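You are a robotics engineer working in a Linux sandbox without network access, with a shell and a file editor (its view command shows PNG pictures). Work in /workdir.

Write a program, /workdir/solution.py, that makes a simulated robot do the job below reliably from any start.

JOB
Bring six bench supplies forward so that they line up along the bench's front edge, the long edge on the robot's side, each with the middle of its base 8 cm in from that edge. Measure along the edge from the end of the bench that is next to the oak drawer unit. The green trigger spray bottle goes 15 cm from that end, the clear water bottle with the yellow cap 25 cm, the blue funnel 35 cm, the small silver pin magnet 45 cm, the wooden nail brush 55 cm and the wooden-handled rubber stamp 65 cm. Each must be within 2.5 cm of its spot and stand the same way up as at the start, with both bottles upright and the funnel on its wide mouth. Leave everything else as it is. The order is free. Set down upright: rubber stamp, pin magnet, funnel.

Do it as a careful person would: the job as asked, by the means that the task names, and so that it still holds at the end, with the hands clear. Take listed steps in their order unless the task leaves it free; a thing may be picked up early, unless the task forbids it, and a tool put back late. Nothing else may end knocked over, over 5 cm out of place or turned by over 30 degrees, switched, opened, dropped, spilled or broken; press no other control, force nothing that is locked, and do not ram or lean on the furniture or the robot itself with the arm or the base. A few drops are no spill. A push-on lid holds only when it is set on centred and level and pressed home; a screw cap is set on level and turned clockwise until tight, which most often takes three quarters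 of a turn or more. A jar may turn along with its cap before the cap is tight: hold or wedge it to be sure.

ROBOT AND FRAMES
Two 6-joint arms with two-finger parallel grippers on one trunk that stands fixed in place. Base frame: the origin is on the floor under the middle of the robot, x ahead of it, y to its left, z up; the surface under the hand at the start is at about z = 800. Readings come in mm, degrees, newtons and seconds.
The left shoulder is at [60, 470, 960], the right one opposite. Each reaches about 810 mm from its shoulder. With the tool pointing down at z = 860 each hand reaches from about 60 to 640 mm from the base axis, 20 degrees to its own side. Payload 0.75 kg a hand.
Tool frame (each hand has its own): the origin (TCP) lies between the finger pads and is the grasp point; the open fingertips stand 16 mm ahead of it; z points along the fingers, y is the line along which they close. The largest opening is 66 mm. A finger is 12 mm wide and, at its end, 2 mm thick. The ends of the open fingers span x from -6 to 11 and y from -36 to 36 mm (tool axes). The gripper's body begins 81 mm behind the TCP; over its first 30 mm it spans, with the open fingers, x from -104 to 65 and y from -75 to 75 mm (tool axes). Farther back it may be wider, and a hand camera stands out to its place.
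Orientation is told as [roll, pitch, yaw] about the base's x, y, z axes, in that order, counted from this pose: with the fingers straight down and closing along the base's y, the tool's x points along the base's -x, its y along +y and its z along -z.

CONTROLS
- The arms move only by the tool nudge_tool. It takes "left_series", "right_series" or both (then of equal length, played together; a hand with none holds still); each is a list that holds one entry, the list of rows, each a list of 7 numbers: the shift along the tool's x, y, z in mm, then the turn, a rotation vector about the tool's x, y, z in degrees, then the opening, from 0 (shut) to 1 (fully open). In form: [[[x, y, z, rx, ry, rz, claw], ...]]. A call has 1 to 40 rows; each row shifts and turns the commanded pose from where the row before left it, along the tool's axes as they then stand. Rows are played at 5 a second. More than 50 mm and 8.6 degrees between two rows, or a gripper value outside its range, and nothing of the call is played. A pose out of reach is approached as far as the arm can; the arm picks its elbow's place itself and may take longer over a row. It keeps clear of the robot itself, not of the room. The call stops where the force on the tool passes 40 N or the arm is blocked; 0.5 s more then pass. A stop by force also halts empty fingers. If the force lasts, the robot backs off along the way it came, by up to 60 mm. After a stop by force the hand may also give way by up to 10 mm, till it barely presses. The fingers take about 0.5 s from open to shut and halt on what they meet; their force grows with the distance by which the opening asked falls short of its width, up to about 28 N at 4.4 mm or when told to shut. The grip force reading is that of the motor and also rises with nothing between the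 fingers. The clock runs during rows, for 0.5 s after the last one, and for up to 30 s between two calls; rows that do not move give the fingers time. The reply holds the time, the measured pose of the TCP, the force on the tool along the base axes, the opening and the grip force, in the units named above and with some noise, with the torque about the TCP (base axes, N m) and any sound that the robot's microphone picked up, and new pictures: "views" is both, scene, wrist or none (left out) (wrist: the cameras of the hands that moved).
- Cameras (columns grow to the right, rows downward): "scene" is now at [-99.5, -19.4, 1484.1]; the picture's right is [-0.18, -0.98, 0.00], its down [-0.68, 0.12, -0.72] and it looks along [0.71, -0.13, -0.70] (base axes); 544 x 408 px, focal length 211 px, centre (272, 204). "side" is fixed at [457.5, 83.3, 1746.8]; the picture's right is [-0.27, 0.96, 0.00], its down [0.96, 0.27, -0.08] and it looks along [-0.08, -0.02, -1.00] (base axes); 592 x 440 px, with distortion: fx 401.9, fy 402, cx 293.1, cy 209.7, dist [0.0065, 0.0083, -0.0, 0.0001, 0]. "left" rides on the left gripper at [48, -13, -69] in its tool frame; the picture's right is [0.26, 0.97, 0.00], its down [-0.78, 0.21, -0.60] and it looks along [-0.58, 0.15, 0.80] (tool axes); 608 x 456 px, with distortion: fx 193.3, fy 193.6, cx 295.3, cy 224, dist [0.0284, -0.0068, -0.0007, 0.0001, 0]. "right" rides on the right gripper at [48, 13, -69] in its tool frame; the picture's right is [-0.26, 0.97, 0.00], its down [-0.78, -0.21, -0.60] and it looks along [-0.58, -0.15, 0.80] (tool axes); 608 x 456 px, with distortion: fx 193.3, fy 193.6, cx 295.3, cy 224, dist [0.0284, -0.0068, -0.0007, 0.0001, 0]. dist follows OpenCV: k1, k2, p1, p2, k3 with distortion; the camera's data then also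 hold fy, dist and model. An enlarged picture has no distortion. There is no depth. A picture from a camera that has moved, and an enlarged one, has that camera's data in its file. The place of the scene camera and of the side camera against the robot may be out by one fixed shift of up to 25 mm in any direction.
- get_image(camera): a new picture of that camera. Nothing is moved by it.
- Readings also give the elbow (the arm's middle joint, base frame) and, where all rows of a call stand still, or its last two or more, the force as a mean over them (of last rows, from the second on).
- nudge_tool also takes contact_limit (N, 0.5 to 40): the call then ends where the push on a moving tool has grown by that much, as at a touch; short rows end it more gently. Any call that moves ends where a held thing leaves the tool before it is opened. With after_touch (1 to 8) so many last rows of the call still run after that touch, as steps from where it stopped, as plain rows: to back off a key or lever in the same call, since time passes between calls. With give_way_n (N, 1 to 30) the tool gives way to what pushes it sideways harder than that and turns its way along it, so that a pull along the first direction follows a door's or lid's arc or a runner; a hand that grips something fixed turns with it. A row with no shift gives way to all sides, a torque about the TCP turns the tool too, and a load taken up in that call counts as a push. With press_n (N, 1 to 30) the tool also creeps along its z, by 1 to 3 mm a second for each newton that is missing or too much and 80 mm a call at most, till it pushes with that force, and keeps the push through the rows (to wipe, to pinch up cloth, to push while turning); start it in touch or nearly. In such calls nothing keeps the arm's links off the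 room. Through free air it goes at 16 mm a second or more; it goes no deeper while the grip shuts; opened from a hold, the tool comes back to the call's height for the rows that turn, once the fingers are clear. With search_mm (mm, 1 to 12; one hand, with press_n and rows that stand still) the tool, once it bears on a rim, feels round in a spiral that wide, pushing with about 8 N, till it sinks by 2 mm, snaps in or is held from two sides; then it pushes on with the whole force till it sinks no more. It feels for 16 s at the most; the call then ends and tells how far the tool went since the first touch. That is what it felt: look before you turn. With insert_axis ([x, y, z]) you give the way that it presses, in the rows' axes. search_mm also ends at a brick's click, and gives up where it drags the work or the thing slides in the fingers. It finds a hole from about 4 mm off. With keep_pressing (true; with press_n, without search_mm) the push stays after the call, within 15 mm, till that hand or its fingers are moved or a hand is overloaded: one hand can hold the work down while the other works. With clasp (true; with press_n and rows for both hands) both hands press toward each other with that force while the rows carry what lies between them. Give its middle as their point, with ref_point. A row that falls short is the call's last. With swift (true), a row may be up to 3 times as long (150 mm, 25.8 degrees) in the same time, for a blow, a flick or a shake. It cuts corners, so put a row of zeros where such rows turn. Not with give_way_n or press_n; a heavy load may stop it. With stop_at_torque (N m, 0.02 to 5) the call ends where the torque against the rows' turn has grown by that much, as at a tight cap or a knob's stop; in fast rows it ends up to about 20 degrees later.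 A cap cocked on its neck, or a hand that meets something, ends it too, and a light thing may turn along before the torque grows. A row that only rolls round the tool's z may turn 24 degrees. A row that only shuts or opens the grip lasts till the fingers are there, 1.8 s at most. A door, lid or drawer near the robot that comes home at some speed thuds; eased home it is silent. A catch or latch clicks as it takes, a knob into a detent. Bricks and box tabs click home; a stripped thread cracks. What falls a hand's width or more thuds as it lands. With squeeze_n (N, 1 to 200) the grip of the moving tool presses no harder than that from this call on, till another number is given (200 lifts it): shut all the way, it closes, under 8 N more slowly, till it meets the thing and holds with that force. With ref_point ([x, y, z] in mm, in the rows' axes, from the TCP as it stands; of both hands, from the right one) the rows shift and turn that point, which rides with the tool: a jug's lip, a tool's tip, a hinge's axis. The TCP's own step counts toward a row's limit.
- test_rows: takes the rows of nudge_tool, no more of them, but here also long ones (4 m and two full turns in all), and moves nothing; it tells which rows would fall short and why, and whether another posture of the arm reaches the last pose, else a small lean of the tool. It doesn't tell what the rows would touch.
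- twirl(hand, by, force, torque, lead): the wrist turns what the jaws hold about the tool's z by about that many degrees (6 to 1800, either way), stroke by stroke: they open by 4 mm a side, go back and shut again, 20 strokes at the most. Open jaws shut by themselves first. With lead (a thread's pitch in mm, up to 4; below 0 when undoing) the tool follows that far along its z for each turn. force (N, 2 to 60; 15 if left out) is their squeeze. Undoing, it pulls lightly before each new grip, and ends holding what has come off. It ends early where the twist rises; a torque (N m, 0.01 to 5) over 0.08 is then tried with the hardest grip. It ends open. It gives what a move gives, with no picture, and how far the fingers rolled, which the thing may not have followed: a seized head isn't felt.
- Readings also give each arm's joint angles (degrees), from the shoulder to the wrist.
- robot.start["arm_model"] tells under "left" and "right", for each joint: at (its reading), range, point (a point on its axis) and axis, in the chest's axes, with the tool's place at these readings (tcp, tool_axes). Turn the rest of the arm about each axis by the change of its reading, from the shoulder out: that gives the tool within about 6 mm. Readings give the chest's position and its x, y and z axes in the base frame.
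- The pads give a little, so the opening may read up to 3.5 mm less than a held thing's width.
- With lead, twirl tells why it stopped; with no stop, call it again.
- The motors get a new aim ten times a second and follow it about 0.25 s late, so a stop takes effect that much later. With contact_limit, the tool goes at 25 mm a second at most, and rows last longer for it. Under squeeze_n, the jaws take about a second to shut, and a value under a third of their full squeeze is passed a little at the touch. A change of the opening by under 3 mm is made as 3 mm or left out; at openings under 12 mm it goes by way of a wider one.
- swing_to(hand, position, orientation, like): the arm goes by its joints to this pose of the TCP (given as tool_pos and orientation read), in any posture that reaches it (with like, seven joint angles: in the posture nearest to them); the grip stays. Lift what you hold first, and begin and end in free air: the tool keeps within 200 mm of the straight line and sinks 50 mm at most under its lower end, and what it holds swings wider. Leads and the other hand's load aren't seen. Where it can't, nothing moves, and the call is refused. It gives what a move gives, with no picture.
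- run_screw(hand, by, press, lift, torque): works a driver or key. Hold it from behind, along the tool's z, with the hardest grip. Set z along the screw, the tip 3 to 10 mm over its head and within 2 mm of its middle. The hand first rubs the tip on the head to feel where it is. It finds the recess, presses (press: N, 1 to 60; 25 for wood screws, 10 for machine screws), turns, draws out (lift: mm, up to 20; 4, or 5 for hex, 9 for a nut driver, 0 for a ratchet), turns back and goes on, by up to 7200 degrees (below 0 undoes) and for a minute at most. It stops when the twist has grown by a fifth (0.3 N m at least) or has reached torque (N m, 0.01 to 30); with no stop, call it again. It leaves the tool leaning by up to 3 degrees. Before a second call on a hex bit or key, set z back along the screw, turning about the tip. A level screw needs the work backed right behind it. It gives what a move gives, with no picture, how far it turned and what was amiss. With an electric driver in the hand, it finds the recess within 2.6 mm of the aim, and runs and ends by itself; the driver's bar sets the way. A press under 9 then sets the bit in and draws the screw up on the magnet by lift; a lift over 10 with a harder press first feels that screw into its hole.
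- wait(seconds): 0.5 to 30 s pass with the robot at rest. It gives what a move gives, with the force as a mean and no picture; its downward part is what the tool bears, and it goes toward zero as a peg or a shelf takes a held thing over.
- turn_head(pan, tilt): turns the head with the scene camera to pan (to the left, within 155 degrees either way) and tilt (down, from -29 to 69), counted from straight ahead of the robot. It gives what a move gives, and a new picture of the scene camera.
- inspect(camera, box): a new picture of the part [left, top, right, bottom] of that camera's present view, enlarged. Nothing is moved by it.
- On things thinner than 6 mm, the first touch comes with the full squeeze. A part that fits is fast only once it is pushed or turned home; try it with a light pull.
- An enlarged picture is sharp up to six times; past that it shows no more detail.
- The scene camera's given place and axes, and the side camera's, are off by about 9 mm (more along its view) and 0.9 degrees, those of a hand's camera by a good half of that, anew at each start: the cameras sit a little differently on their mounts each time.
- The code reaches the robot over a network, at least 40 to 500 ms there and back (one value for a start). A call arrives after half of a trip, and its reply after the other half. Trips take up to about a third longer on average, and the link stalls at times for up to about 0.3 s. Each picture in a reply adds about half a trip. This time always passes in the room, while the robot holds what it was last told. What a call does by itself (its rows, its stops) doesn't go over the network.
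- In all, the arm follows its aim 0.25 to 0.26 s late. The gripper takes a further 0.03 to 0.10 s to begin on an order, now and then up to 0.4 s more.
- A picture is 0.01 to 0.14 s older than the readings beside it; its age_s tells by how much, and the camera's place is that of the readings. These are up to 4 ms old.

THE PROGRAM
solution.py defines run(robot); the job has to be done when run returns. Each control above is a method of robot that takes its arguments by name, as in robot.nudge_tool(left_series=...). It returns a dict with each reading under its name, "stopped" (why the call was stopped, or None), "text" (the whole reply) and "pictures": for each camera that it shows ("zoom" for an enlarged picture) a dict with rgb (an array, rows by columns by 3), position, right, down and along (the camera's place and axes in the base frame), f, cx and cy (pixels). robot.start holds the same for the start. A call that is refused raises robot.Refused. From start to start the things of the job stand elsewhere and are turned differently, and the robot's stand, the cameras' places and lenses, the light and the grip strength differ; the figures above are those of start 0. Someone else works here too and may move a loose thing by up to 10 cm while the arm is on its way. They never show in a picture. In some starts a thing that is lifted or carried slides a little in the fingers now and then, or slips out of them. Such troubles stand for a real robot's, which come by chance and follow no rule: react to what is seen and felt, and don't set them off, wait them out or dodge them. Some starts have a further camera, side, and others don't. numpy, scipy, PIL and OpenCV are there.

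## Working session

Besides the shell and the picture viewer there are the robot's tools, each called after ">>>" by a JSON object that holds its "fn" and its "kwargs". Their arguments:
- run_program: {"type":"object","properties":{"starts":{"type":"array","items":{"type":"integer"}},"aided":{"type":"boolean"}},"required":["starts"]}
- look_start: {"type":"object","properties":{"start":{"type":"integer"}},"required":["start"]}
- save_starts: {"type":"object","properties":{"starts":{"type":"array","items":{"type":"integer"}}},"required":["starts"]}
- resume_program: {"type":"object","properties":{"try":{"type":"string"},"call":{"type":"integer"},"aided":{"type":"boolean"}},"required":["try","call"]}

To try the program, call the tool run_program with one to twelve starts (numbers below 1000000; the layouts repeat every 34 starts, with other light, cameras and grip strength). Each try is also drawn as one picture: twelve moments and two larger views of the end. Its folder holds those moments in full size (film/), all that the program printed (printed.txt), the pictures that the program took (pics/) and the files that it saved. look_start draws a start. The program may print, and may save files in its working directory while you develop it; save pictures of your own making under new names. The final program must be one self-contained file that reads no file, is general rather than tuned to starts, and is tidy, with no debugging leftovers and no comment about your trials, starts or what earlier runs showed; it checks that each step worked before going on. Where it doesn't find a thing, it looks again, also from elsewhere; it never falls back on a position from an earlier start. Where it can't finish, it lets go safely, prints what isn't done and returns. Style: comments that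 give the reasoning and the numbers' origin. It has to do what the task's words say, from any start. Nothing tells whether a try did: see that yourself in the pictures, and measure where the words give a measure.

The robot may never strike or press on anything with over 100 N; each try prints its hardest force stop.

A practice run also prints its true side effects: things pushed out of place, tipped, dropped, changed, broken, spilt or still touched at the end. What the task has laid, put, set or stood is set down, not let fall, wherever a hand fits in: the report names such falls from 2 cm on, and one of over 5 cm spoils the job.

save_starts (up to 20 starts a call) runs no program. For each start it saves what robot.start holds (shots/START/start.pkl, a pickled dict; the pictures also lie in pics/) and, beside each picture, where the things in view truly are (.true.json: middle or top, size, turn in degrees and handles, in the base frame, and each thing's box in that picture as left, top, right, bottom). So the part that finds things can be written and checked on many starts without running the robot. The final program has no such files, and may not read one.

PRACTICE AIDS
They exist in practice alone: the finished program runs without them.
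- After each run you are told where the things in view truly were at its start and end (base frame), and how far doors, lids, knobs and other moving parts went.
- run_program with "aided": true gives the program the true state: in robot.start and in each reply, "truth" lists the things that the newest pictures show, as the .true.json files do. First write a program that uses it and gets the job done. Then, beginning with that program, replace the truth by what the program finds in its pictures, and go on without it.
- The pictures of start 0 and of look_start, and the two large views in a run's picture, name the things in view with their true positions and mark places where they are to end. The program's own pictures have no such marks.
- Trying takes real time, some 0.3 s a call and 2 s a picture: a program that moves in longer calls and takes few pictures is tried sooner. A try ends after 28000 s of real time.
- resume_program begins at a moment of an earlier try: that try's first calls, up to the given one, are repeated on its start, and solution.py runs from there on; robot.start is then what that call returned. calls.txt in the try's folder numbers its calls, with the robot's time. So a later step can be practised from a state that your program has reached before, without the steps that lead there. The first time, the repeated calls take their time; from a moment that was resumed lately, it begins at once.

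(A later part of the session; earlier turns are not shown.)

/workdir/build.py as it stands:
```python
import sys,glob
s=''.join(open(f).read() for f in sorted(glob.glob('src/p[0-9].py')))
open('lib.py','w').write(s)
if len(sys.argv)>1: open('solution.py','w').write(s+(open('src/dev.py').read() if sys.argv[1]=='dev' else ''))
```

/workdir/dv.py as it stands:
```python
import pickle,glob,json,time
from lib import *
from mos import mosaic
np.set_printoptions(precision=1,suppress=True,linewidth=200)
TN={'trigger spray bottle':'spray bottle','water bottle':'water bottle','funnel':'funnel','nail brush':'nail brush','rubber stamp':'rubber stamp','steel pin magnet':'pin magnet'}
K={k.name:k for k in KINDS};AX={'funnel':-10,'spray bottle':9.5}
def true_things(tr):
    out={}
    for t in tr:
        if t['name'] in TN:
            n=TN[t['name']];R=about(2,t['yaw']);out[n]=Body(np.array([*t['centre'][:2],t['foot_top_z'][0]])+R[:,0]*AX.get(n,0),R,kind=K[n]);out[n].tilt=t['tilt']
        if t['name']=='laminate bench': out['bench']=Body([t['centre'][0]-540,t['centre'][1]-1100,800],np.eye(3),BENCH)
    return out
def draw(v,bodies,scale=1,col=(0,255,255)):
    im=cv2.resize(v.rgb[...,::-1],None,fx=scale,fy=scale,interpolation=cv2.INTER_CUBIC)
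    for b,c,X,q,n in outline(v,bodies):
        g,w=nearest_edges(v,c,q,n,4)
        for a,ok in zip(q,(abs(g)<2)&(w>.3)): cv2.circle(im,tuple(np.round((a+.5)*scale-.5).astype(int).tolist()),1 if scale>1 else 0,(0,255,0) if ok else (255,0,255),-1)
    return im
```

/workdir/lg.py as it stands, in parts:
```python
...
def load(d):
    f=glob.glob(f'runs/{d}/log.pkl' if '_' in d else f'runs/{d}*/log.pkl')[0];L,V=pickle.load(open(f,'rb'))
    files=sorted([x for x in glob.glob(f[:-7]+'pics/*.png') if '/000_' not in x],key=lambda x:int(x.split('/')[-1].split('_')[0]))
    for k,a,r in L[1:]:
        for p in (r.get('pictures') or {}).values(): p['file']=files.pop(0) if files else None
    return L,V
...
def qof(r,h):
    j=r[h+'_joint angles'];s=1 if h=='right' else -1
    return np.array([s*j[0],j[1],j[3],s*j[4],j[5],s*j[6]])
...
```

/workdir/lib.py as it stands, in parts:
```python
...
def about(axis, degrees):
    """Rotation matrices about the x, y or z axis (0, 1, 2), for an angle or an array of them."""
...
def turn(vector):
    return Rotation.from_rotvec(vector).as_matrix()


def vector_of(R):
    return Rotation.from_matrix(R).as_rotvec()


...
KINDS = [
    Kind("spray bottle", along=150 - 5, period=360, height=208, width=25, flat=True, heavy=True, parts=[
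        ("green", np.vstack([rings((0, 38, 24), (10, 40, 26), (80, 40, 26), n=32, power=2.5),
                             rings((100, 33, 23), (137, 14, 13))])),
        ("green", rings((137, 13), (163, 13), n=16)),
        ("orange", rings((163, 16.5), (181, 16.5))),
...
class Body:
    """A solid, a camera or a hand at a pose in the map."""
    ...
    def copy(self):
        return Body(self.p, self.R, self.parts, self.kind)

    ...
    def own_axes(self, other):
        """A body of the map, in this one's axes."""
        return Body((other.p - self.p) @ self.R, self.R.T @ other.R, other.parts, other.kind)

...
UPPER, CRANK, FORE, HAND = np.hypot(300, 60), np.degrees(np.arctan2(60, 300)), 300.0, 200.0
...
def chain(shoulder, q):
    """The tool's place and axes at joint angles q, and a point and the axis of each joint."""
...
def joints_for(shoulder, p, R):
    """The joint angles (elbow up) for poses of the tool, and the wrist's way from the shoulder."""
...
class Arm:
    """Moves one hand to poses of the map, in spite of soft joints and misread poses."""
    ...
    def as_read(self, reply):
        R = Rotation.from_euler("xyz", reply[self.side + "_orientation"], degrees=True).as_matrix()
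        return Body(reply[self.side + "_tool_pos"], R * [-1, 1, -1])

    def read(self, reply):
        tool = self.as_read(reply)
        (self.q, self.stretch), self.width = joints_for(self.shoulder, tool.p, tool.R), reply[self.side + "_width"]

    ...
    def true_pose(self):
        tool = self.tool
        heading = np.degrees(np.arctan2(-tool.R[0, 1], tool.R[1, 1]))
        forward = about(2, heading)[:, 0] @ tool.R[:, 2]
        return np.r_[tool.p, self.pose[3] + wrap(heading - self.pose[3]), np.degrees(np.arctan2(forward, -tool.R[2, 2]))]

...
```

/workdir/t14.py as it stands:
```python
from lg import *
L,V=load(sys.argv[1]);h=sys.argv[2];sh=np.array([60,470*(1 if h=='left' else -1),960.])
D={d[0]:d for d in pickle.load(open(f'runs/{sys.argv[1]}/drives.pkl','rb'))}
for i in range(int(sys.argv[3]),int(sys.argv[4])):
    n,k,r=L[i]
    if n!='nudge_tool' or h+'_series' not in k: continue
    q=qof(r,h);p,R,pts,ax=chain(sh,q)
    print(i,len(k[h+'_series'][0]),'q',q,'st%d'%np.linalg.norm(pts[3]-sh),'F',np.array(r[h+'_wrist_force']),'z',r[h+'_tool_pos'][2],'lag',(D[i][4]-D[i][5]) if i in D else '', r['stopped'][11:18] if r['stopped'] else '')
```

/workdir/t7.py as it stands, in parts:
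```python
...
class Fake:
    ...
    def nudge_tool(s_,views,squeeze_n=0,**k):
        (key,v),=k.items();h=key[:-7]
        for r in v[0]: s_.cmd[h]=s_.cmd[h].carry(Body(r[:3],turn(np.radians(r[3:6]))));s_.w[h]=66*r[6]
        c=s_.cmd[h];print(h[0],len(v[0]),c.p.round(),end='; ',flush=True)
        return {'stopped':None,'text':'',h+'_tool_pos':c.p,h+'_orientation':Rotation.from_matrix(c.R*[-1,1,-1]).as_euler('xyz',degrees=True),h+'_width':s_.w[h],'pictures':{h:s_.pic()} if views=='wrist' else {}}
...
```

```bash
cd /workdir && cat runs/012_start13/dev.txt | cut -c1-230 | head -120
```

```text
mount left [ 2.6  3.7 -4.1 -0.1 -0.2 -0.4]
mount right [-0.8  1.2  4.6 -0.1 -0.1 -0.2]
survey@23 spray [359 195] e[-1  0] water [223 297] e[0 0] funne [379 479] e[-1 -1] rubbe [261 581] e[ 0 -1] nail  [ 93 408] e[0 0] pin m [261 508] e[0 0] clutter 285
  look@25 l d [-14.4  22.   -0.6] [-0.7  1.5  0.6] agree 0.5 - 0.9 0.9 0.9 0.9 0.9  
  look@28 r d [-7.1 19.9 -0.2] [0.6 0.4 3.7] agree 1.0 0.9 0.9 0.8 0.9 1.0 0.8  
MOVE@29 t57 nail brush left [351.2  77.5 825.  -90.   20. ] -> [335.3 219.4 855.  -90.   20. ] cost 0.4
  look@36 l d [-0.2  1.1 -0.1] [-1.5 -0.4  0.7] agree 0.2 0.0 0.4 0.9 - 0.9 0.8 target d[-0.8 -0.2] cr0.94 
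     settle 5.0: 1.4 -> 2.1 in 1
     settle 3.0: 3.6 -> 2.0 in 1
  look@40 l d [-0.3  0.5 -0.6] [0.  0.  0.1] agree 0.2 0.0 0.2 0.5 - 0.8 - target d[ 0.6 -0.3] cr0.82 
     settle 1.5: 2.0 -> 0.9 in 1
  look@43 l d [ 0.  -0.3 -0.4] [-0.1 -0.1 -0.1] agree 0.3 0.0 0.0 - - 0.7 - target d[ 0.  -0.1] cr0.65 
  gripped w 35.1 miss [-0.8 -2.6 -1.2]
  look@46 l d [ 0.5 -0.4  0.6] [-0.1  0.   0. ] agree 0.2 0.0 0.0 - - -  held d[ 0.1 -0.2 -0.6] lean1.2 z31.3 w35.1 true e[-1.  -0.1] z30.0 lean1
  look@50 l d [-1.   0.6 -0.2] [-0.  -0.2  0.1] agree 0.1 0.0 0.1 0.8 0.5 0.8  held d[-0.   0.   0.1] lean0.6 z31.8 w35.1 true e[-0.8  0.2] z32.0 lean0
     settle 2.0: 3.1 -> 1.5 in 1
  down@54 z -0.4 calls 3
survey@63 spray [359 195] e[-1  0] water [223 297] e[0 0] funne [379 479] e[-1 -1] rubbe [261 581] e[ 0 -1] nail  [ 82 549] e[0 0] pin m [261 508] e[0 0] clutter 281
MOVE@63 t111 water bottle right [ 483.5  -30.9 1007.    40.    40. ] -> [ 342.   -86.5 1037.    40.    40. ] cost 0.9
  look@69 r d [ 1.9 -1.6 -0. ] [-0.1 -0.2 -0.5] agree 0.8 0.8 0.8 0.9 0.9 0.8 - target d[-0.4  0.1] cr0.84 
  look@71 r d [ 0.3 -0.5  0.4] [ 0.1 -0.1 -0.2] agree 0.7 0.8 0.8 0.9 0.9 0.8 - target d[-0.2 -0.2] cr0.80 
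  look@73 r d [ 0.3 -0.4  0.2] [ 0.1  0.  -0.1] agree - 0.8 0.6 0.9 0.9 0.8 - target d[0.1 0.1] cr0.62 
  gripped w 28.5 miss [1.  0.8 1.2]
  look@76 r d [-0.3  0.1  1.2] [ 0. -0.  0.] agree 0.3 0.6 0.9 0.9 0.9 -  held d[3.2 0.  0.6] lean1.9 z26.7 w28.5 true e[-2.6 -1.9] z29.0 lean0
  look@80 r d [ 0.5 -0.3 -1.2] [-0.2  0.3 -0.1] agree 0.9 0.8 0.8 0.9 0.9 1.0  held d[ 2.4 -0.1 -0.9] lean3.3 z25.6 w28.5 true e[-4.3 -3.4] z28.0 lean0
  look@82 r d [0.1 0.3 0.6] [-0.  0. -0.] agree 0.9 0.8 0.8 0.9 0.8 0.9  held d[ 1.7 -0.  -1.5] lean3.9 z28.3 w28.5 true e[-5.4 -5.9] z30.0 lean1
     settle 2.0: 3.2 -> 1.0 in 1
     settle 2.0: 2.1 -> 1.4 in 1
  down@88 z -4.1 calls 5
survey@97 spray [359 195] e[-1  0] water [ 87 247] e[0 0] funne [379 479] e[-1 -1] rubbe [261 581] e[ 0 -1] nail  [ 82 549] e[0 0] pin m [261 508] e[0 0] clutter 281
MOVE@97 t165 spray bottle right [ 622.2 -129.7 1008.    70.    60. ] -> [ 344.2 -185.5 1038.    80.    60. ] cost 4.3
  look@103 r d [3.4 1.3 2.2] [ 0.6 -0.2 -0.6] agree 0.8 0.6 0.9 0.8 - 0.4 - target d[ 0.1 -0.4] cr0.64 
  look@105 r d [ 0.2 -0.9 -0.9] [ 0.2 -0.1 -0.1] agree 0.9 0.4 0.9 0.7 0.8 0.7 - target d[0.4 1.1] cr0.45 
  look@107 r d [ 0.3 -0.   0.3] [ 0.  -0.1  0. ] agree 0.9 0.3 0.9 0.8 0.6 0.7 - target d[0.1 0. ] cr0.34 
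  gripped w 24.3 miss [0.5 0.2 0.4]
     settle 4.0: 7.2 -> 3.5 in 4
  look@114 r d [-0.3 -0.3  0.9] [ 0.1 -0.3  0. ] agree 0.9 0.9 0.8 0.7 - -  held d[-0.6  0.  -0.4] lean1.3 z27.8 w23.7 true e[3.1 1.2] z1.0 lean2
  look@119 r d [-0.5  1.  -0.4] [ 0.1 -0.3  0. ] agree 0.9 0.6 - - - 0.8  held d[ 0.5 -0.   0.5] lean0.9 z29.0 w23.7 true e[2.7 3.9] z2.0 lean2
     settle 2.0: 18.1 -> 14.0 in 5
!! call 126 stopped in row 7 (right hand): the force on the tool passed its limit at 40 N (the readings are from after the stop); the commanded pose is now the measured one []
   TROUBLE in drive the right arm stopped (stopped in row 7 (right hand): the force on the tool passed its limit at 40 N (the readings are from after the stop); the commanded pose is now the measured one)
   TROUBLE in set_down the right arm stopped (stopped in row 7 (right hand): the force on the tool passed its limit at 40 N (the readings are from after the stop); the commanded pose is now the measured one)
     settle 2.0: 10.8 -> 10.1 in 5
!! call 133 stopped in row 8 (right hand): the force on the tool passed its limit at 40 N (the readings are from after the stop); the commanded pose is now the measured one []
   TROUBLE in drive the right arm stopped (stopped in row 8 (right hand): the force on the tool passed its limit at 40 N (the readings are from after the stop); the commanded pose is now the measured one)
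   TROUBLE in set_down the right arm stopped (stopped in row 8 (right hand): the force on the tool passed its limit at 40 N (the readings are from after the stop); the commanded pose is now the measured one)
     settle 2.0: 9.0 -> 8.8 in 5
  down@140 z 15.7 calls 7
survey@149 spray [ 77 133] e[0 0] water [ 87 247] e[0 0] funne [379 479] e[-1 -1] rubbe [261 581] e[ 0 -1] nail  [ 82 549] e[0 0] pin m [261 508] e[0 0] clutter 347
MOVE@149 t252 rubber stamp left [515.2 254.8 860.  -90.   20. ] -> [333.1 319.4 890.  -90.   20. ] cost 2.4
  look@156 l d [-1.1  4.8 -0.8] [-0.2 -0.  -0. ] agree 0.4 0.7 0.8 0.8 0.9 0.4 0.6 target d[0.2 1.1] cr0.85 
     settle 5.0: 5.5 -> 0.9 in 1
  look@159 l d [-0.2  0.5 -0. ] [ 0.1 -0.1  0.1] agree 0.3 0.5 0.8 0.7 0.9 0.3 0.5 target d[ 0.1 -0.1] cr0.84 
  look@161 l d [-0.2  0.5  0.7] [ 0.1 -0.   0.1] agree 0.3 0.4 0.8 - 0.4 0.3 0.6 target d[0.2 0.1] cr0.78 
  gripped w 27.3 miss [-1.8 -0.5  0. ]
  look@164 l d [0.1 0.6 0. ] [-0.1 -0.1 -0. ] agree 0.5 0.5 - 0.8 0.0 -  held d[-0.2  0.7  0.5] lean0.1 z31.4 w27.3 true e[0.5 0.4] z32.0 lean2
     settle 3.0: 3.5 -> 1.4 in 1
  look@169 l d [-0.7  1.7 -1.1] [-0.2  0.2  0.2] agree 0.2 0.8 - - 0.2 0.0  held d[0.1 0.3 0.1] lean0.9 z28.8 w27.3 true e[-1.2  1.9] z32.0 lean1
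  down@171 z 1.1 calls 2
survey@180 spray [ 77 133] e[0 0] water [ 87 247] e[0 0] funne [379 479] e[-1 -1] rubbe [ 82 647] e[0 0] nail  [ 82 549] e[0 0] pin m [261 508] e[0 0] clutter 347
MOVE@180 t307 pin magnet left [516.8 181.  828.  -70.   10. ] -> [337.4 122.4 858.  -80.   10. ] cost 1.3
  look@187 l d [-1.3  0.3 -0.8] [0.1 0.  0. ] agree 0.6 0.7 0.9 - - - - target d[-0.3  0.3] cr0.89 
  look@189 l d [-0.1 -0.2 -0.5] [ 0.1  0.1 -0.1] agree 0.6 0.7 0.9 - - - - target d[ 0.3 -0.3] cr0.88 
     settle 1.5: 1.6 -> 1.5 in 1
  look@192 l d [-0.1  0.   0.1] [ 0.   0.  -0.2] agree 0.6 0.5 0.8 - - - - target d[-0.2 -0.1] cr0.80 
     settle 1.5: 1.5 -> 0.9 in 1
  gripped w 12.6 miss [-0.3 -1.  -0.7]
  look@196 l d [ 0.4 -0.8  0.8] [-0.  -0.2  0.4] agree 0.4 0.6 - 0.0 0.8 -  held d[-1.3  0.3  1.8] lean2.0 z33.8 w12.6 true e[ 0.2 -2.1] z35.0 lean1
  look@200 l d [ 0.6 -0.9 -0.8] [-0.1  0.1 -0.3] agree 0.2 0.9 0.9 0.2 - -  held d[-0.5  0.1  0.5] lean2.4 z28.8 w12.6 true e[ 1.2 -1.8] z32.0 lean1
     settle 2.0: 2.5 -> 0.8 in 1
     settle 2.0: 2.7 -> 0.6 in 1
  down@205 z -1.0 calls 4
survey@214 spray [ 77 133] e[0 0] water [ 87 247] e[0 0] funne [379 479] e[-1 -1] rubbe [ 82 647] e[0 0] nail  [ 82 549] e[0 0] pin m [ 80 454] e[0 0] clutter 347
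MOVE@214 t362 funnel left [636.2 154.9 900.  -40.   40. ] -> [339.5  25.4 930.  -90.   40. ] cost 2.4
  look@221 l d [-0.1  0.3 -1.2] [ 0.2 -0.1  0. ] agree 0.6 0.9 - - - - - target d[-0.  -0.5] cr0.86 
  look@223 l d [ 0.3 -0.3 -0.2] [-0.  -0.1 -0. ] agree 0.7 0.9 - - - - - target d[-0.1 -0. ] cr0.87 
  look@225 l d [ 0.  -0.2 -0.3] [ 0.  -0.1 -0. ] agree 0.8 0.7 - - - - - target d[ 0.1 -0.1] cr0.74 
  gripped w 16.5 miss [ 0.  -1.6 -1.2]
  look@228 l d [0.4 0.1 1.9] [-0.1 -0.2  0.1] agree 0.6 - - - - -  held d[ 0.1 -0.1 -0.2] lean0.6 z35.2 w16.5 true e[-0.2 -2.1] z34.0 lean0
  look@233 l d [-0.4  0.2  2. ] [-0.3  0.1 -0. ] agree 0.4 - 0.4 0.0 - -  held d[ 1.2 -0.3  0.5] lean0.6 z33.0 w16.5 true e[-0.1  1.8] z31.0 lean1
     settle 2.0: 3.5 -> 1.2 in 1
  down@236 z 0.6 calls 2
survey@245 spray [ 77 133] e[0 0] water [ 87 247] e[0 0] funne [ 81 354] e[0 0] rubbe [ 82 647] e[0 0] nail  [ 82 549] e[0 0] pin m [ 80 454] e[0 0] clutter 357
END t 419.7 calls 246 real 553 rss 195
```

```bash
cd /workdir && python3 t14.py 012_start15 right 154 170; python3 t14.py 012_start618 left 208 228;  python3 t14.py 012_start821 right 112 134; diff <(head -c 200 exp_head.py) <(head -c 200 lib.py) && echo same; tail -30 solution.py
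```

```text
154 3 q [ 43.4  33.6  64.8 -28.4  25.7  37. ] st541 F [-12.3 -10.4  -1.3] z 1031.0 lag [ 0.1 -0.6  1.1  0.2  0.1 -0. ] 
155 9 q [ 42.8  41.5  55.9 -26.   26.4  34.1] st560 F [-19.2 -18.7  -2.8] z 1004.4 lag [ 0.1 -0.5  1.1  0.1 -0.1  0.2] 
156 1 q [ 42.8  41.5  55.8 -26.   26.4  34.1] st560 F [-18.  -17.2  -1.6] z 1004.6 lag  
157 3 q [ 42.7  41.6  55.7 -26.   26.5  34.1] st561 F [-15.2 -15.1   0. ] z 1004.6 lag  
158 8 q [ 42.6  41.7  51.  -21.6  31.2  29. ] st569 F [  4.9   6.7 -14.1] z 1026.7 lag [-0.   3.8  1.5  0.2 -0.1  0.2] 
159 3 q [ 42.5  41.6  50.4 -21.1  31.4  28.4] st571 F [23.1 22.7 -7.2] z 1031.3 lag [ 0.1  4.2  1.1  0.6  0.2 -0.3] 
160 1 q [ 42.5  41.5  50.4 -21.1  31.4  28.4] st571 F [23.3 22.9 -6.9] z 1031.9 lag  
163 40 q [ 42.8  41.3  52.4 -22.7  32.5  30.9] st567 F [-13.1 -14.3  -6.6] z 1017.0 lag  row 11 
164 40 q [ 42.9  41.3  52.  -23.8  33.5  32.1] st568 F [-3.8 -2.3 -0.9] z 1018.8 lag  row 10 
165 40 q [ 43.6  41.   54.3 -27.8  34.1  37. ] st563 F [-13.8 -13.7  -6.2] z 1006.0 lag  row 18 
166 6 q [ 43.6  41.   53.1 -26.5  35.   35.9] st566 F [  7.6   8.7 -15.4] z 1012.9 lag [ 0.3  3.7  0.4 -0.6  0.2  0.5] 
167 40 q [ 43.1  40.7  54.9 -27.6  32.8  37.6] st562 F [4.5 5.2 2.1] z 1007.4 lag  
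168 2 q [ 43.1  40.7  55.  -27.7  32.8  37.6] st562 F [3.6 3.9 1.7] z 1006.4 lag [-0.  -0.1 -0.2 -0.1  0.1  0.1] 
169 3 q [ 43.2  40.8  55.  -27.8  32.8  37.7] st562 F [-7.5 -7.5 -2.8] z 1006.3 lag  
208 1 q [-27.6  34.2  70.  -72.8  30.6  83.4] st528 F [-15.8   9.6   1.6] z 1029.5 lag  
209 9 q [-29.6  41.7  61.5 -71.1  29.3  80.9] st548 F [-20.5  11.8  -0.1] z 1004.7 lag [ 0.1  0.2  0.6  0.5  0.3 -0.3] 
210 1 q [-29.6  41.7  61.5 -71.1  29.2  80.9] st548 F [-18.2  11.    0.4] z 1005.0 lag  
211 3 q [-29.6  42.3  60.5 -70.3  29.2  80.1] st550 F [-21.1  10.   -0.3] z 1005.0 lag [-0.1  0.3  0.4  0.8 -0.  -0.4] 
212 3 q [-29.6  42.4  60.3 -70.4  29.3  80.3] st551 F [-18.6   7.9   0.5] z 1004.8 lag  
213 7 q [-29.4  42.3  57.1 -63.4  31.4  72.2] st558 F [  4.7  -4.4 -14.9] z 1018.9 lag [0.  4.8 0.6 0.6 0.3 0.3] 
214 3 q [-29.2  42.2  57.  -63.   31.4  71.5] st558 F [ 19.  -11.  -18.8] z 1019.8 lag [ 0.   6.2  0.4  0.9  0.2 -0.4] 
215 12 q [-29.3  42.3  56.7 -62.3  31.7  71.2] st559 F [-8.2  4.7 -3. ] z 1020.7 lag [ 0.3  1.8 -0.7  1.   0.7 -0.6] 
216 13 q [-29.7  42.2  57.5 -63.4  30.9  71.6] st557 F [ 20.9 -10.2  -3.7] z 1017.8 lag [ 0.2  3.1 -0.4  0.9  0.5 -0. ] 
217 3 q [-29.7  42.1  56.1 -62.4  31.2  70.1] st560 F [ 18.7 -11.6 -17.4] z 1028.9 lag [ 0.2  6.3 -0.6  1.8  0.8 -1.4] 
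218 10 q [-29.8  42.   56.6 -61.6  31.4  68.9] st559 F [ 0.1 -0.5 -1.1] z 1023.7 lag  row 8 (
219 1 q [-29.8  42.   56.6 -61.6  31.4  69. ] st559 F [-1.   0.1 -1.6] z 1023.2 lag  
222 40 q [-28.7  42.   57.6 -62.3  33.   70. ] st557 F [ 2.8 -0.4 -0.3] z 1015.4 lag  row 9 (
223 40 q [-28.6  42.   58.4 -61.7  32.9  69.9] st555 F [-8.1  3.9 -3.3] z 1009.0 lag  row 6 (
224 40 q [-27.4  41.2  59.7 -62.   34.5  70.3] st552 F [-21.6  10.8  -2.6] z 1006.1 lag  row 11 
225 21 q [-28.   40.5  59.2 -60.1  33.3  70.8] st553 F [ 0.6  1.  -0.1] z 1017.0 lag [-0.1  0.5 -0.7  0.3  0.3 -0.3] 
226 13 q [-28.   39.4  61.1 -60.4  32.9  71. ] st549 F [ 5.2 -3.   1.4] z 1015.8 lag [-0.2 -0.3  0.5 -0.1 -0.1  0.1] 
227 13 q [-27.7  41.   58.8 -59.7  33.8  70.5] st554 F [-15.2   7.6  -2.6] z 1013.1 lag [-0.1  0.5 -0.8  0.9  0.3 -0.8] 
112 3 q [ 16.8  38.7  54.9  46.5  59.6 -67. ] st562 F [ 6.2  0.8 -0.2] z 1014.1 lag  
113 7 q [ 16.4  39.2  50.3  44.2  63.7 -62.4] st571 F [-28.7  -8.1 -10.8] z 1030.3 lag [-0.2  0.2  1.7 -0.1 -0.  -0.5] 
114 3 q [ 16.6  39.1  50.   44.1  63.8 -62.4] st571 F [ 10.8   1.6 -11.1] z 1032.1 lag [-0.4  3.3  2.  -0.1 -0.  -0.5] 
115 3 q [ 16.6  38.9  49.4  44.1  63.9 -62.3] st572 F [ 11.6   3.6 -12.3] z 1038.2 lag [-0.3  3.7  1.7 -0.1  0.1 -0.3] 
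116 12 q [ 16.7  38.7  50.6  43.7  63.4 -62.6] st570 F [ 3.1 -0.1  1.3] z 1032.7 lag [-0.2  0.4  0.9 -0.2  0.  -0.4] 
117 3 q [ 16.8  38.8  49.3  44.   63.5 -62.3] st572 F [-29.1  -8.2 -12.3] z 1041.0 lag [-0.2  0.4  1.2 -0.8  0.1  0. ] 
118 1 q [ 16.8  38.8  49.2  44.1  63.4 -62.3] st573 F [-4.6 -1.4 -2.3] z 1041.2 lag  
121 40 q [ 17.1  38.8  51.7  42.9  62.8 -61.4] st568 F [-25.1  -8.1 -11.2] z 1022.9 lag  row 10 
122 40 q [ 17.4  38.7  52.9  41.9  61.7 -60.2] st566 F [-19.2  -6.6  -6.9] z 1014.7 lag  row 11 
123 40 q [ 17.7  38.   53.8  40.9  61.  -59. ] st564 F [-26.2  -8.3  -8.6] z 1014.8 lag  row 11 
124 5 q [ 17.8  38.   52.8  39.7  60.6 -58.5] st566 F [  8.4   1.7 -14. ] z 1020.9 lag [-0.2  3.8  0.3  0.   0.   0.1] 
125 10 q [ 17.9  37.9  53.6  40.1  60.8 -59.2] st565 F [6.2 1.6 0.7] z 1017.0 lag [-0.2  0.5  0.1  0.3  0.  -0.5] 
126 3 q [ 17.9  37.7  54.   40.1  60.6 -59.1] st564 F [34.9 10.7 -7.6] z 1015.6 lag [-0.2  4.2  0.6  0.4 -0.1 -0.4] 
127 3 q [ 18.   37.7  53.8  39.2  60.6 -58.4] st564 F [ 18.    5.3 -16. ] z 1016.0 lag [-0.1  4.5  0.7 -0.2 -0.1  0.3] 
128 3 q [ 18.1  37.6  52.7  38.8  61.2 -57.8] st566 F [-12.5  -2.7  -5.7] z 1022.5 lag  row 3 (
129 40 q [ 18.   37.5  53.2  38.7  60.9 -58.4] st565 F [-9.8 -2.7 -5. ] z 1020.4 lag  row 16 
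130 27 q [ 17.9  37.5  53.6  38.5  61.2 -58.5] st565 F [-9.4 -2.7 -4.4] z 1017.0 lag  row 4 (
131 11 q [ 17.6  36.8  56.2  40.8  58.6 -60.5] st560 F [15.   2.8  5.1] z 1014.8 lag [-0.1 -0.3  0.8  0.4 -0.5 -0.4] 
132 25 q [ 17.8  35.9  57.5  40.8  58.4 -61.3] st557 F [-12.   -3.6  -4.3] z 1014.9 lag  row 17 
133 25 q [ 18.1  36.8  56.2  41.   58.4 -60.9] st560 F [ 0.5 -0.5  1.9] z 1014.9 lag [-0.  -0.3  0.3  0.3 -0.2 -0.4] 
same
            if kind not in self.things:
                print(f"Not done: the {kind.name} was not found standing on the bench.")
            elif self.things[kind] in self.unfinished():
                print(f"Not done: the {kind.name} is {self.off_spot(self.things[kind]):.0f} mm from its spot.")


def run(robot):
    job = Job(robot)
    try:
        job.work()
    except (Trouble, robot.Refused) as trouble:
        print(f"Stopped: {trouble}.")
    job.report()

np.set_printoptions(precision=1,suppress=True,linewidth=200)
CMD=np.array([42.424, 37.242, 49.497, -21.785, 31.103, 28.881])
def setup(robot):
    arm=Arm(robot,'right');arm.command=Body(*chain(arm.shoulder,CMD)[:2]);arm.opening=0.0
    return arm
def say(tag,arm,r):
    print(tag,arm.q[1:3],'s%d z%d'%(arm.stretch,r['right_tool_pos'][2]),'F%d'%(np.array(r['right_wrist_force'])[:2]@[.74,.67]),'%d'%r['right_wrist_force'][2],(r['stopped'] or '')[11:18],'t%.1f'%r['time'])
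def run(robot):
    arm=setup(robot);t=arm.as_read(robot.start);p=t.p.copy();o=robot.start['right_orientation']
    for k in range(4):
        p=p-np.array([.754,.657,0])*25
        q=joints_for(arm.shoulder,p,t.R)[0]
        try: r=robot.swing_to(hand='right',position=(p+[0,0,25]).tolist(),orientation=o,like=[q[0],q[1],0,q[2],q[3],q[4],q[5]])
        except robot.Refused as e: print('refused',e);break
        arm.read(r);say('swing',arm,r);print(r['stopped'])
    print(r['text'][-300:])
```

```bash
cd /workdir && cat > mkexp.py <<'EOF'
import sys,pickle,numpy as np
# mkexp.py body.py : solution = lib + experiment set-up (command poses at the resume points) + body
pts={'012_start618':(211,212,'left'),'012_start15':(155,157,'right'),'012_start821':(None,112,'right'),'012_start720':(None,None,'left')}
T={}
for d,(a,c,side) in pts.items():
    L,V=pickle.load(open(f'runs/{d}/log.pkl','rb'));D=pickle.load(open(f'runs/{d}/drives.pkl','rb'))
    if c is None: c=max(i for i in range(186,207) if L[i][1].get('squeeze_n')==28)
    x=[x for x in D if x[0]<=c and x[1]==side][-1]
    T[round(L[c][2]['time'],1)]=(side,x[5].round(4).tolist(),d,c)
print(T)
s=open('lib.py').read()+'''
np.set_printoptions(precision=1,suppress=True,linewidth=200)
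T=%r
def setup(robot):
    side,cmd,d,c=T[min(T,key=lambda t:abs(t-robot.start['time']))]
    st=dict(robot.start);st['pictures']={side:dict(position=np.zeros(3),right=[1,0,0],down=[0,1,0],along=[0,0,1])}
    class R_:
        start=st
        def __getattr__(s,n): return getattr(robot,n)
    arm=Arm(R_(),side);arm.command=Body(*chain(arm.shoulder,np.array(cmd))[:2]);arm.opening=0.0
    arm.held=Body(np.zeros(3),np.eye(3),kind=KINDS[1]);arm.pose=arm.true_pose();return arm
def cq(arm): return joints_for(arm.shoulder,arm.command.p,arm.command.R)[0]
def send(tag,arm,qs,**o):
    rows=[]
    for q in qs:
        c=Body(*chain(arm.shoulder,q)[:2]);s,arm.command=arm.command.own_axes(c),c
        tw=vector_of(s.R);n=1+int(max(np.linalg.norm(s.p)/48,np.degrees(np.linalg.norm(tw))/8.3))
        rows+=[[*map(float,s.p@turn(tw*k/n)/n),*map(float,np.degrees(tw/n)),0.0] for k in range(n)]
    r=arm.robot.nudge_tool(**{arm.side+'_series':[rows]},**o);arm.read(r)
    if r['stopped']: arm.command=arm.as_read(r)
    F=np.array(r[arm.side+'_wrist_force']);u=about(2,arm.q[0])[:,0]
    print(tag,arm.q[1:3],'lag',(arm.q-cq(arm))[1:3],'s%%d z%%d'%%(arm.stretch,r[arm.side+'_tool_pos'][2]),'Fr%%d z%%d'%%(F@u,F[2]),(r['stopped'] or '')[11:18],'of',len(rows))
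    return r
def level(arm,q,R):
    w=chain(arm.shoulder,q)[2][3];return joints_for(arm.shoulder,w+HAND*R[:,2],R)[0]
'''%T+open(sys.argv[1]).read()
open('solution.py','w').write(s)
EOF
cat > e1.py <<'EOF'
def run(robot):
    arm=setup(robot);R=arm.as_read(robot.start).R;q0=arm.q.copy()
    def J(q,ds,de,ls,le):
        t=level(arm,q+[0,ds,de,0,0,0],R);return t-[0,ls,le,0,0,0]
    for k in range(4):
        q=arm.q.copy()
        n=8
        send('up  ',arm,[J(q,0,0,1,1)]+[J(q,-1.5*i/n,-1.5*i/n,1+4*i/n,1) for i in range(1,n+1)])
        q=arm.q.copy()
        send('down',arm,[J(q,0,0,0,0.5)]+[J(q,0.0,1.0*i,0,0) for i in range(1,6)])
EOF
python3 build.py && python3 mkexp.py e1.py
```

```text
{373.5: ('left', [-29.4595, 41.8208, 60.2282, -71.1915, 29.3202, 80.5777], '012_start618', 212), 288.8: ('right', [42.6266, 41.8696, 55.023, -26.3163, 26.3156, 34.2132], '012_start15', 157), 172.9: ('right', [16.9809, 36.503, 54.1387, 46.365, 59.4049, -66.9028], '012_start821', 112), 329.5: ('left', [-29.66, 42.3424, 59.3831, -70.3997, 29.9143, 79.4067], '012_start720', 203)}
```

>>> {"fn": "resume_program", "kwargs": {"try": "012_start618", "call": 212}}

```text
start 618: the program ran to its end; ended at 391 s after 8 calls; force stops 3, the hardest at 40 N; side effects: water bottle/cap is still touched; water bottle does not stay where it was left; water bottle/cap does not stay where it was left; picture: runs/014_start618/film.png
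truly, at the start (base frame, mm): nail brush middle [564.0, 19.0, 817.0], turned -90.0 degrees; laminate bench middle [860.0, 800.0, 400.0], turned -90.0 degrees; rubber stamp middle [618.0, 328.0, 839.0], turned -90.0 degrees; steel pin magnet middle [553.0, 296.0, 813.0], turned 108.0 degrees; trigger spray bottle middle [518.0, -123.0, 912.0], turned -90.0 degrees; water bottle middle [627.0, 48.0, 906.0], turned 180.0 degrees; funnel middle [700.0, 170.0, 862.0], turned -90.0 degrees; lid middle [627.0, 48.0, 1010.0], turned 180.0 degrees
truly, at the end (base frame, mm): nail brush middle [561.0, 19.0, 817.0], turned -87.0 degrees; laminate bench middle [860.0, 800.0, 400.0], turned -90.0 degrees; rubber stamp middle [404.0, 348.0, 839.0], turned -90.0 degrees; steel pin magnet middle [401.0, 154.0, 813.0], turned 109.0 degrees; trigger spray bottle middle [408.0, -152.0, 912.0], turned -149.0 degrees; water bottle middle [610.0, 58.0, 918.0], turned 179.0 degrees; funnel middle [393.0, 50.0, 862.0], turned -150.0 degrees; lid middle [612.0, 57.0, 1022.0], turned 179.0 degrees; spray bottle trigger middle [434.0, -136.0, 980.0], turned to -0.0 degrees (shut 0.0, open 20.0); measuring jug middle [800.0, -170.0, 872.0], turned -90.0 degrees; field-found fluorite middle [848.0, 254.0, 818.0], turned -90.0 degrees; field-found agate middle [914.0, 256.0, 818.0], turned -90.0 degrees; white plastic tray middle [880.0, 300.0, 812.0], turned -90.0 degrees; field-found quartz middle [846.0, 345.0, 818.0], turned -90.0 degrees
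truly, parts that move: spray bottle trigger turns from 0 (shut) to 20 (open) degrees: -0 at the start, -0 to -0 on the way, -0 at the end
up   [42.2 58.9] lag [6.5 0.9] s554 z1008 Fr32 z-20  of 9
down [42.3 58.9] lag [0. 0.] s554 z1007 Fr-15 z-3 row 2 ( of 7
up   [42.2 57.3] lag [0. 0.] s557 z1019 Fr-1 z0 row 9 ( of 9
down [42.1 61.6] lag [-0.1 -0.7] s548 z1004 Fr20 z3  of 6
up   [41.9 59.8] lag [0. 0.] s552 z1009 Fr-4 z-1 row 9 ( of 9
down [41.2 63.8] lag [-0.6 -1. ] s543 z1004 Fr19 z6  of 6
up   [37.3 62.4] lag [2.6 1.1] s546 z1048 Fr1 z-12  of 9
down [37.4 67.2] lag [ 0.  -0.2] s535 z1016 Fr7 z1  of 6
```

```bash
cd /workdir && cat > t23.py <<'EOF'
from lg import *
np.set_printoptions(precision=1,suppress=True,linewidth=200)
L,V=load(sys.argv[1]);h=sys.argv[2];sh=np.array([60,470*(1 if h=='left' else -1),960.])
D={d[0]:d for d in pickle.load(open(f'runs/{sys.argv[1]}/drives.pkl','rb'))}
for i in range(int(sys.argv[3]),int(sys.argv[4])):
    n,k,r=L[i]
    if n!='nudge_tool' or h+'_series' not in k: continue
    q=qof(r,h);p,R,pts,ax=chain(sh,q);F=np.array(r[h+'_wrist_force']);T=np.array(r[h+'_wrist_torque'])
    tau=(np.cross(ax,p-pts)/1000)@F+ax@T
    tw=(np.cross(ax,pts[3]-pts)/1000)@F
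    print(i,'q',q[1:3],'s%d'%np.linalg.norm(pts[3]-sh),'F',F,'T',T,'tau',tau,'tw',tw[:3],'lag',(D[i][4]-D[i][5])[:3] if i in D else '')
EOF
python3 t23.py 012_start618 left 203 232
```

```text
204 q [25.  78.5] s504 F [-17.5   8.4  -1.8] T [ 0.1 -0.1  0.2] tau [-1.6 -1.   3.5  0.7  2.   0.1] tw [ 0.1 -2.6  1.9] lag [0.1 0.1 0.6]
205 q [25.4 77.7] s507 F [-19.1   6.8  -2.4] T [-0.1 -0.2  0.4] tau [-2.9 -0.8  3.7  0.6  2.3 -0.1] tw [-0.9 -2.4  2.1] lag [-0.   0.4  0.1]
206 q [25.4 77.6] s507 F [-16.7   6.   -1.8] T [-0.  -0.2  0.4] tau [-2.5 -0.9  3.1  0.5  2.  -0. ] tw [-0.8 -2.3  1.7] lag 
207 q [34.2 70.1] s527 F [-18.3  10.6  -0.9] T [-0.1  0.2 -0.5] tau [-1.9 -0.7  3.6  0.6  2.7  0. ] tw [ 0.5 -2.5  1.8] lag [0.2 0.4 0.3]
208 q [34.2 70. ] s528 F [-15.8   9.6   1.6] T [-0.1  0.2 -0.4] tau [-1.4 -2.2  2.1  0.3  2.2 -0. ] tw [ 0.6 -3.4  0.9] lag 
209 q [41.7 61.5] s548 F [-20.5  11.8  -0.1] T [-0.1  0.2 -0.3] tau [-2.4 -0.9  3.5  0.4  2.9 -0.1] tw [ 0.1 -2.7  1.6] lag [0.1 0.2 0.6]
210 q [41.7 61.5] s548 F [-18.2  11.    0.4] T [-0.1  0.2 -0.3] tau [-1.9 -1.1  2.9  0.3  2.5 -0.1] tw [ 0.3 -2.7  1.3] lag 
211 q [42.3 60.5] s550 F [-21.1  10.   -0.3] T [-0.1 -0.1  0.4] tau [-2.9 -1.   3.2  0.4  2.4 -0.1] tw [-0.9 -2.5  1.6] lag [-0.1  0.3  0.4]
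212 q [42.4 60.3] s551 F [-18.6   7.9   0.5] T [ 0.1 -0.1  0.4] tau [-3.1 -1.3  2.4  0.4  2.1  0. ] tw [-1.3 -2.6  1.2] lag 
213 q [42.3 57.1] s558 F [  4.7  -4.4 -14.9] T [-0.1 -0.2  0.3] tau [-0.2 10.6  5.8  1.1  0.  -0.1] tw [-0.8  8.9  4.1] lag [0.  4.8 0.6]
214 q [42.2 57. ] s558 F [ 19.  -11.  -18.8] T [-0.1 -0.1  0.2] tau [ 2.  14.4  5.8  1.3 -1.6 -0. ] tw [-0.2 13.1  4.5] lag [0.  6.2 0.4]
215 q [42.3 56.7] s559 F [-8.2  4.7 -3. ] T [-0.1 -0.1  0.2] tau [-0.6  1.4  2.4  0.3  1.  -0. ] tw [0.  0.4 1.3] lag [ 0.3  1.8 -0.7]
216 q [42.2 57.5] s557 F [ 20.9 -10.2  -3.7] T [ 0.1  0.1 -0.4] tau [ 2.8  4.1 -1.   0.2 -2.2  0.2] tw [ 0.8  5.1 -0.1] lag [ 0.2  3.1 -0.4]
217 q [42.1 56.1] s560 F [ 18.7 -11.6 -17.4] T [-0.1 -0.1  0.3] tau [ 1.7 13.6  5.3  1.2 -1.6 -0. ] tw [-0.4 12.5  4.2] lag [ 0.2  6.3 -0.6]
218 q [42.  56.6] s559 F [ 0.1 -0.5 -1.1] T [-0.1  0.1  0.1] tau [-0.1  0.8  0.5 -0.1  0.  -0.1] tw [-0.2  0.6  0.3] lag 
219 q [42.  56.6] s559 F [-1.   0.1 -1.6] T [-0.1  0.   0.1] tau [-0.2  1.   0.8 -0.   0.2 -0.1] tw [-0.2  0.7  0.5] lag 
222 q [42.  57.6] s557 F [ 2.8 -0.4 -0.3] T [ 0.2  0.1 -0.3] tau [ 0.6  0.5 -0.   0.2 -0.1  0.1] tw [ 0.5  0.5 -0. ] lag 
223 q [42.  58.4] s555 F [-8.1  3.9 -3.3] T [-0.1 -0.1  0.1] tau [-1.   1.8  2.6  0.4  1.2 -0. ] tw [-0.2  0.6  1.5] lag 
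224 q [41.2 59.7] s552 F [-21.6  10.8  -2.6] T [-0.2 -0.2  0.2] tau [-2.5  0.4  4.3  0.6  3.  -0. ] tw [-0.2 -1.7  2.1] lag 
225 q [40.5 59.2] s553 F [ 0.6  1.  -0.1] T [-0.   0.2 -0.3] tau [ 0.5  0.2  0.2 -0.   0.2 -0.1] tw [0.6 0.1 0. ] lag [-0.1  0.5 -0.7]
226 q [39.4 61.1] s549 F [ 5.2 -3.   1.4] T [ 0.1  0.1 -0.3] tau [ 0.1 -0.5 -1.3 -0.1 -0.5  0.1] tw [-0.1  0.1 -0.7] lag [-0.2 -0.3  0.5]
227 q [41.  58.8] s554 F [-15.2   7.6  -2.6] T [ 0.1  0.  -0.2] tau [-2.1  1.   3.5  0.6  2.5  0.1] tw [-0.2 -0.9  1.6] lag [-0.1  0.5 -0.8]
228 q [40.9 59.2] s553 F [ 9.1 -5.2  1.1] T [ 0.1  0.  -0.2] tau [ 0.6 -0.2 -1.9 -0.2 -1.1  0.1] tw [-0.2  0.8 -0.9] lag [-0.2  1.2 -1.5]
229 q [39.8 60.3] s551 F [ 5.4 -1.8 -0.1] T [ 0.1  0.1 -0.2] tau [ 1.   0.5 -0.6 -0.  -0.6  0. ] tw [ 0.5  0.8 -0.3] lag [-0.1  0.7 -1.1]
230 q [39.6 60. ] s552 F [-0.9  0.3  0.5] T [-0.1 -0.  -0. ] tau [-0.2 -0.5 -0.2 -0.1  0.1 -0. ] tw [-0.1 -0.4 -0.1] lag [-0.1  0.2 -1.1]
231 q [40.8 60.7] s550 F [ 7.8 -2.4  5.1] T [ 0.3  0.3 -0.4] tau [ 1.4 -2.8 -3.  -0.3 -1.   0.1] tw [ 0.8 -1.7 -2. ] lag [-0.   0.2 -1.5]
```

```bash
cd /workdir && cat > t24.py <<'EOF'
from lg import *
import os
for d in sorted(glob.glob('runs/%s*'%sys.argv[1])):
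    if not os.path.exists(d+'/log.pkl'): continue
    L,V=pickle.load(open(d+'/log.pkl','rb'));out=[];cur=None
    for i,(n,k,r) in enumerate(L):
        if n!='nudge_tool': continue
        h='left' if 'left_series' in k else 'right';sh=np.array([60,470*(1 if h=='left' else -1),960.])
        q=qof(r,h);p,R,pts,ax=chain(sh,q);s=np.linalg.norm(pts[3]-sh)
        if k.get('squeeze_n')==28: cur=[i,h[0],s,np.linalg.norm((p-sh)[:2]),np.degrees(np.arccos(-R[2,2])),0,s,s]
        if cur and k.get('squeeze_n')==200: out.append('@%d%s s%d(max%d,end%d) r%d t%d%s'%(cur[0],cur[1],cur[2],cur[6],cur[7],cur[3],cur[4],' STOPS%d'%cur[5] if cur[5] else ''));cur=None
        if cur: cur[5]+=bool(r['stopped']);cur[6]=max(cur[6],s);cur[7]=s
    print(d[5:],' | '.join(out))
EOF
python3 t24.py 00[89]; python3 t24.py 01
```

```text
010_start11 @83r s504(max515,end323) r571 t52 | @125r s546(max556,end445) r672 t50
010_start12 @51r s535(max548,end366) r594 t40 | @89l s527(max540,end513) r614 t39
010_start4 @45r s524(max535,end345) r640 t48 | @168r s527(max538,end295) r580 t50
010_start6 @49r s523(max536,end393) r571 t42 | @188l s552(max559,end555) r708 t69 STOPS2 | @228l s543(max579,end493) r699 t69
010_start7 @48r s514(max527,end340) r600 t39 | @176r s455(max469,end311) r436 t34
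010_start9 @46r s540(max551,end384) r631 t50 | @119l s552(max560,end503) r694 t61
011_start113 @73r s503(max515,end324) r573 t53 | @105r s545(max556,end445) r671 t51
011_start214 @44r s461(max474,end383) r495 t31 | @107r s501(max514,end273) r548 t42
011_start315 @95r s542(max551,end386) r634 t50 | @144l s550(max561,end502) r692 t61
011_start416 @43r s517(max528,end338) r562 t37 | @138l s530(max542,end505) r616 t39
011_start517 @41r s515(max525,end343) r601 t39
011_start618 @41r s525(max538,end393) r571 t42
011_start720 @49r s525(max537,end391) r571 t42 | @198l s581(max591,end586) r709 t51 STOPS12 | @251l s569(max589,end586) r695 t50 STOPS10 | @353l s550(max561,end509) r676 t50
011_start821 @43r s547(max557,end381) r672 t50 | @170r s563(max574,end562) r641 t51 STOPS6 | @204r s542(max552,end323) r635 t51
012_start13 @74r s518(max528,end405) r605 t40 | @108r s552(max561,end299) r651 t58 STOPS2
012_start14 @77r s497(max515,end401) r542 t28 | @115r s507(max521,end311) r517 t37
012_start15 @85r s494(max507,end366) r527 t41 | @157r s561(max571,end562) r710 t59 STOPS3 | @197r s557(max567,end558) r698 t60 STOPS5 | @236l s547(max559,end540) r686 t57
012_start16 @75r s519(max531,end314) r558 t49 | @145r s548(max561,end444) r674 t50
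012_start517 @43r s515(max526,end341) r600 t39 | @106r s454(max468,end313) r435 t34
012_start618 @44r s526(max539,end390) r571 t42 | @212l s551(max560,end550) r708 t69 STOPS4 | @259l s556(max567,end509) r682 t51
012_start720 @53r s525(max536,end394) r571 t42 | @203l s551(max559,end554) r706 t69 STOPS4 | @247l s555(max582,end511) r683 t51 STOPS1
012_start821 @42r s548(max558,end385) r675 t50 | @112r s562(max573,end560) r639 t51 STOPS7 | @167r s526(max536,end520) r619 t51 STOPS1 | @200r s526(max540,end355) r613 t40
```

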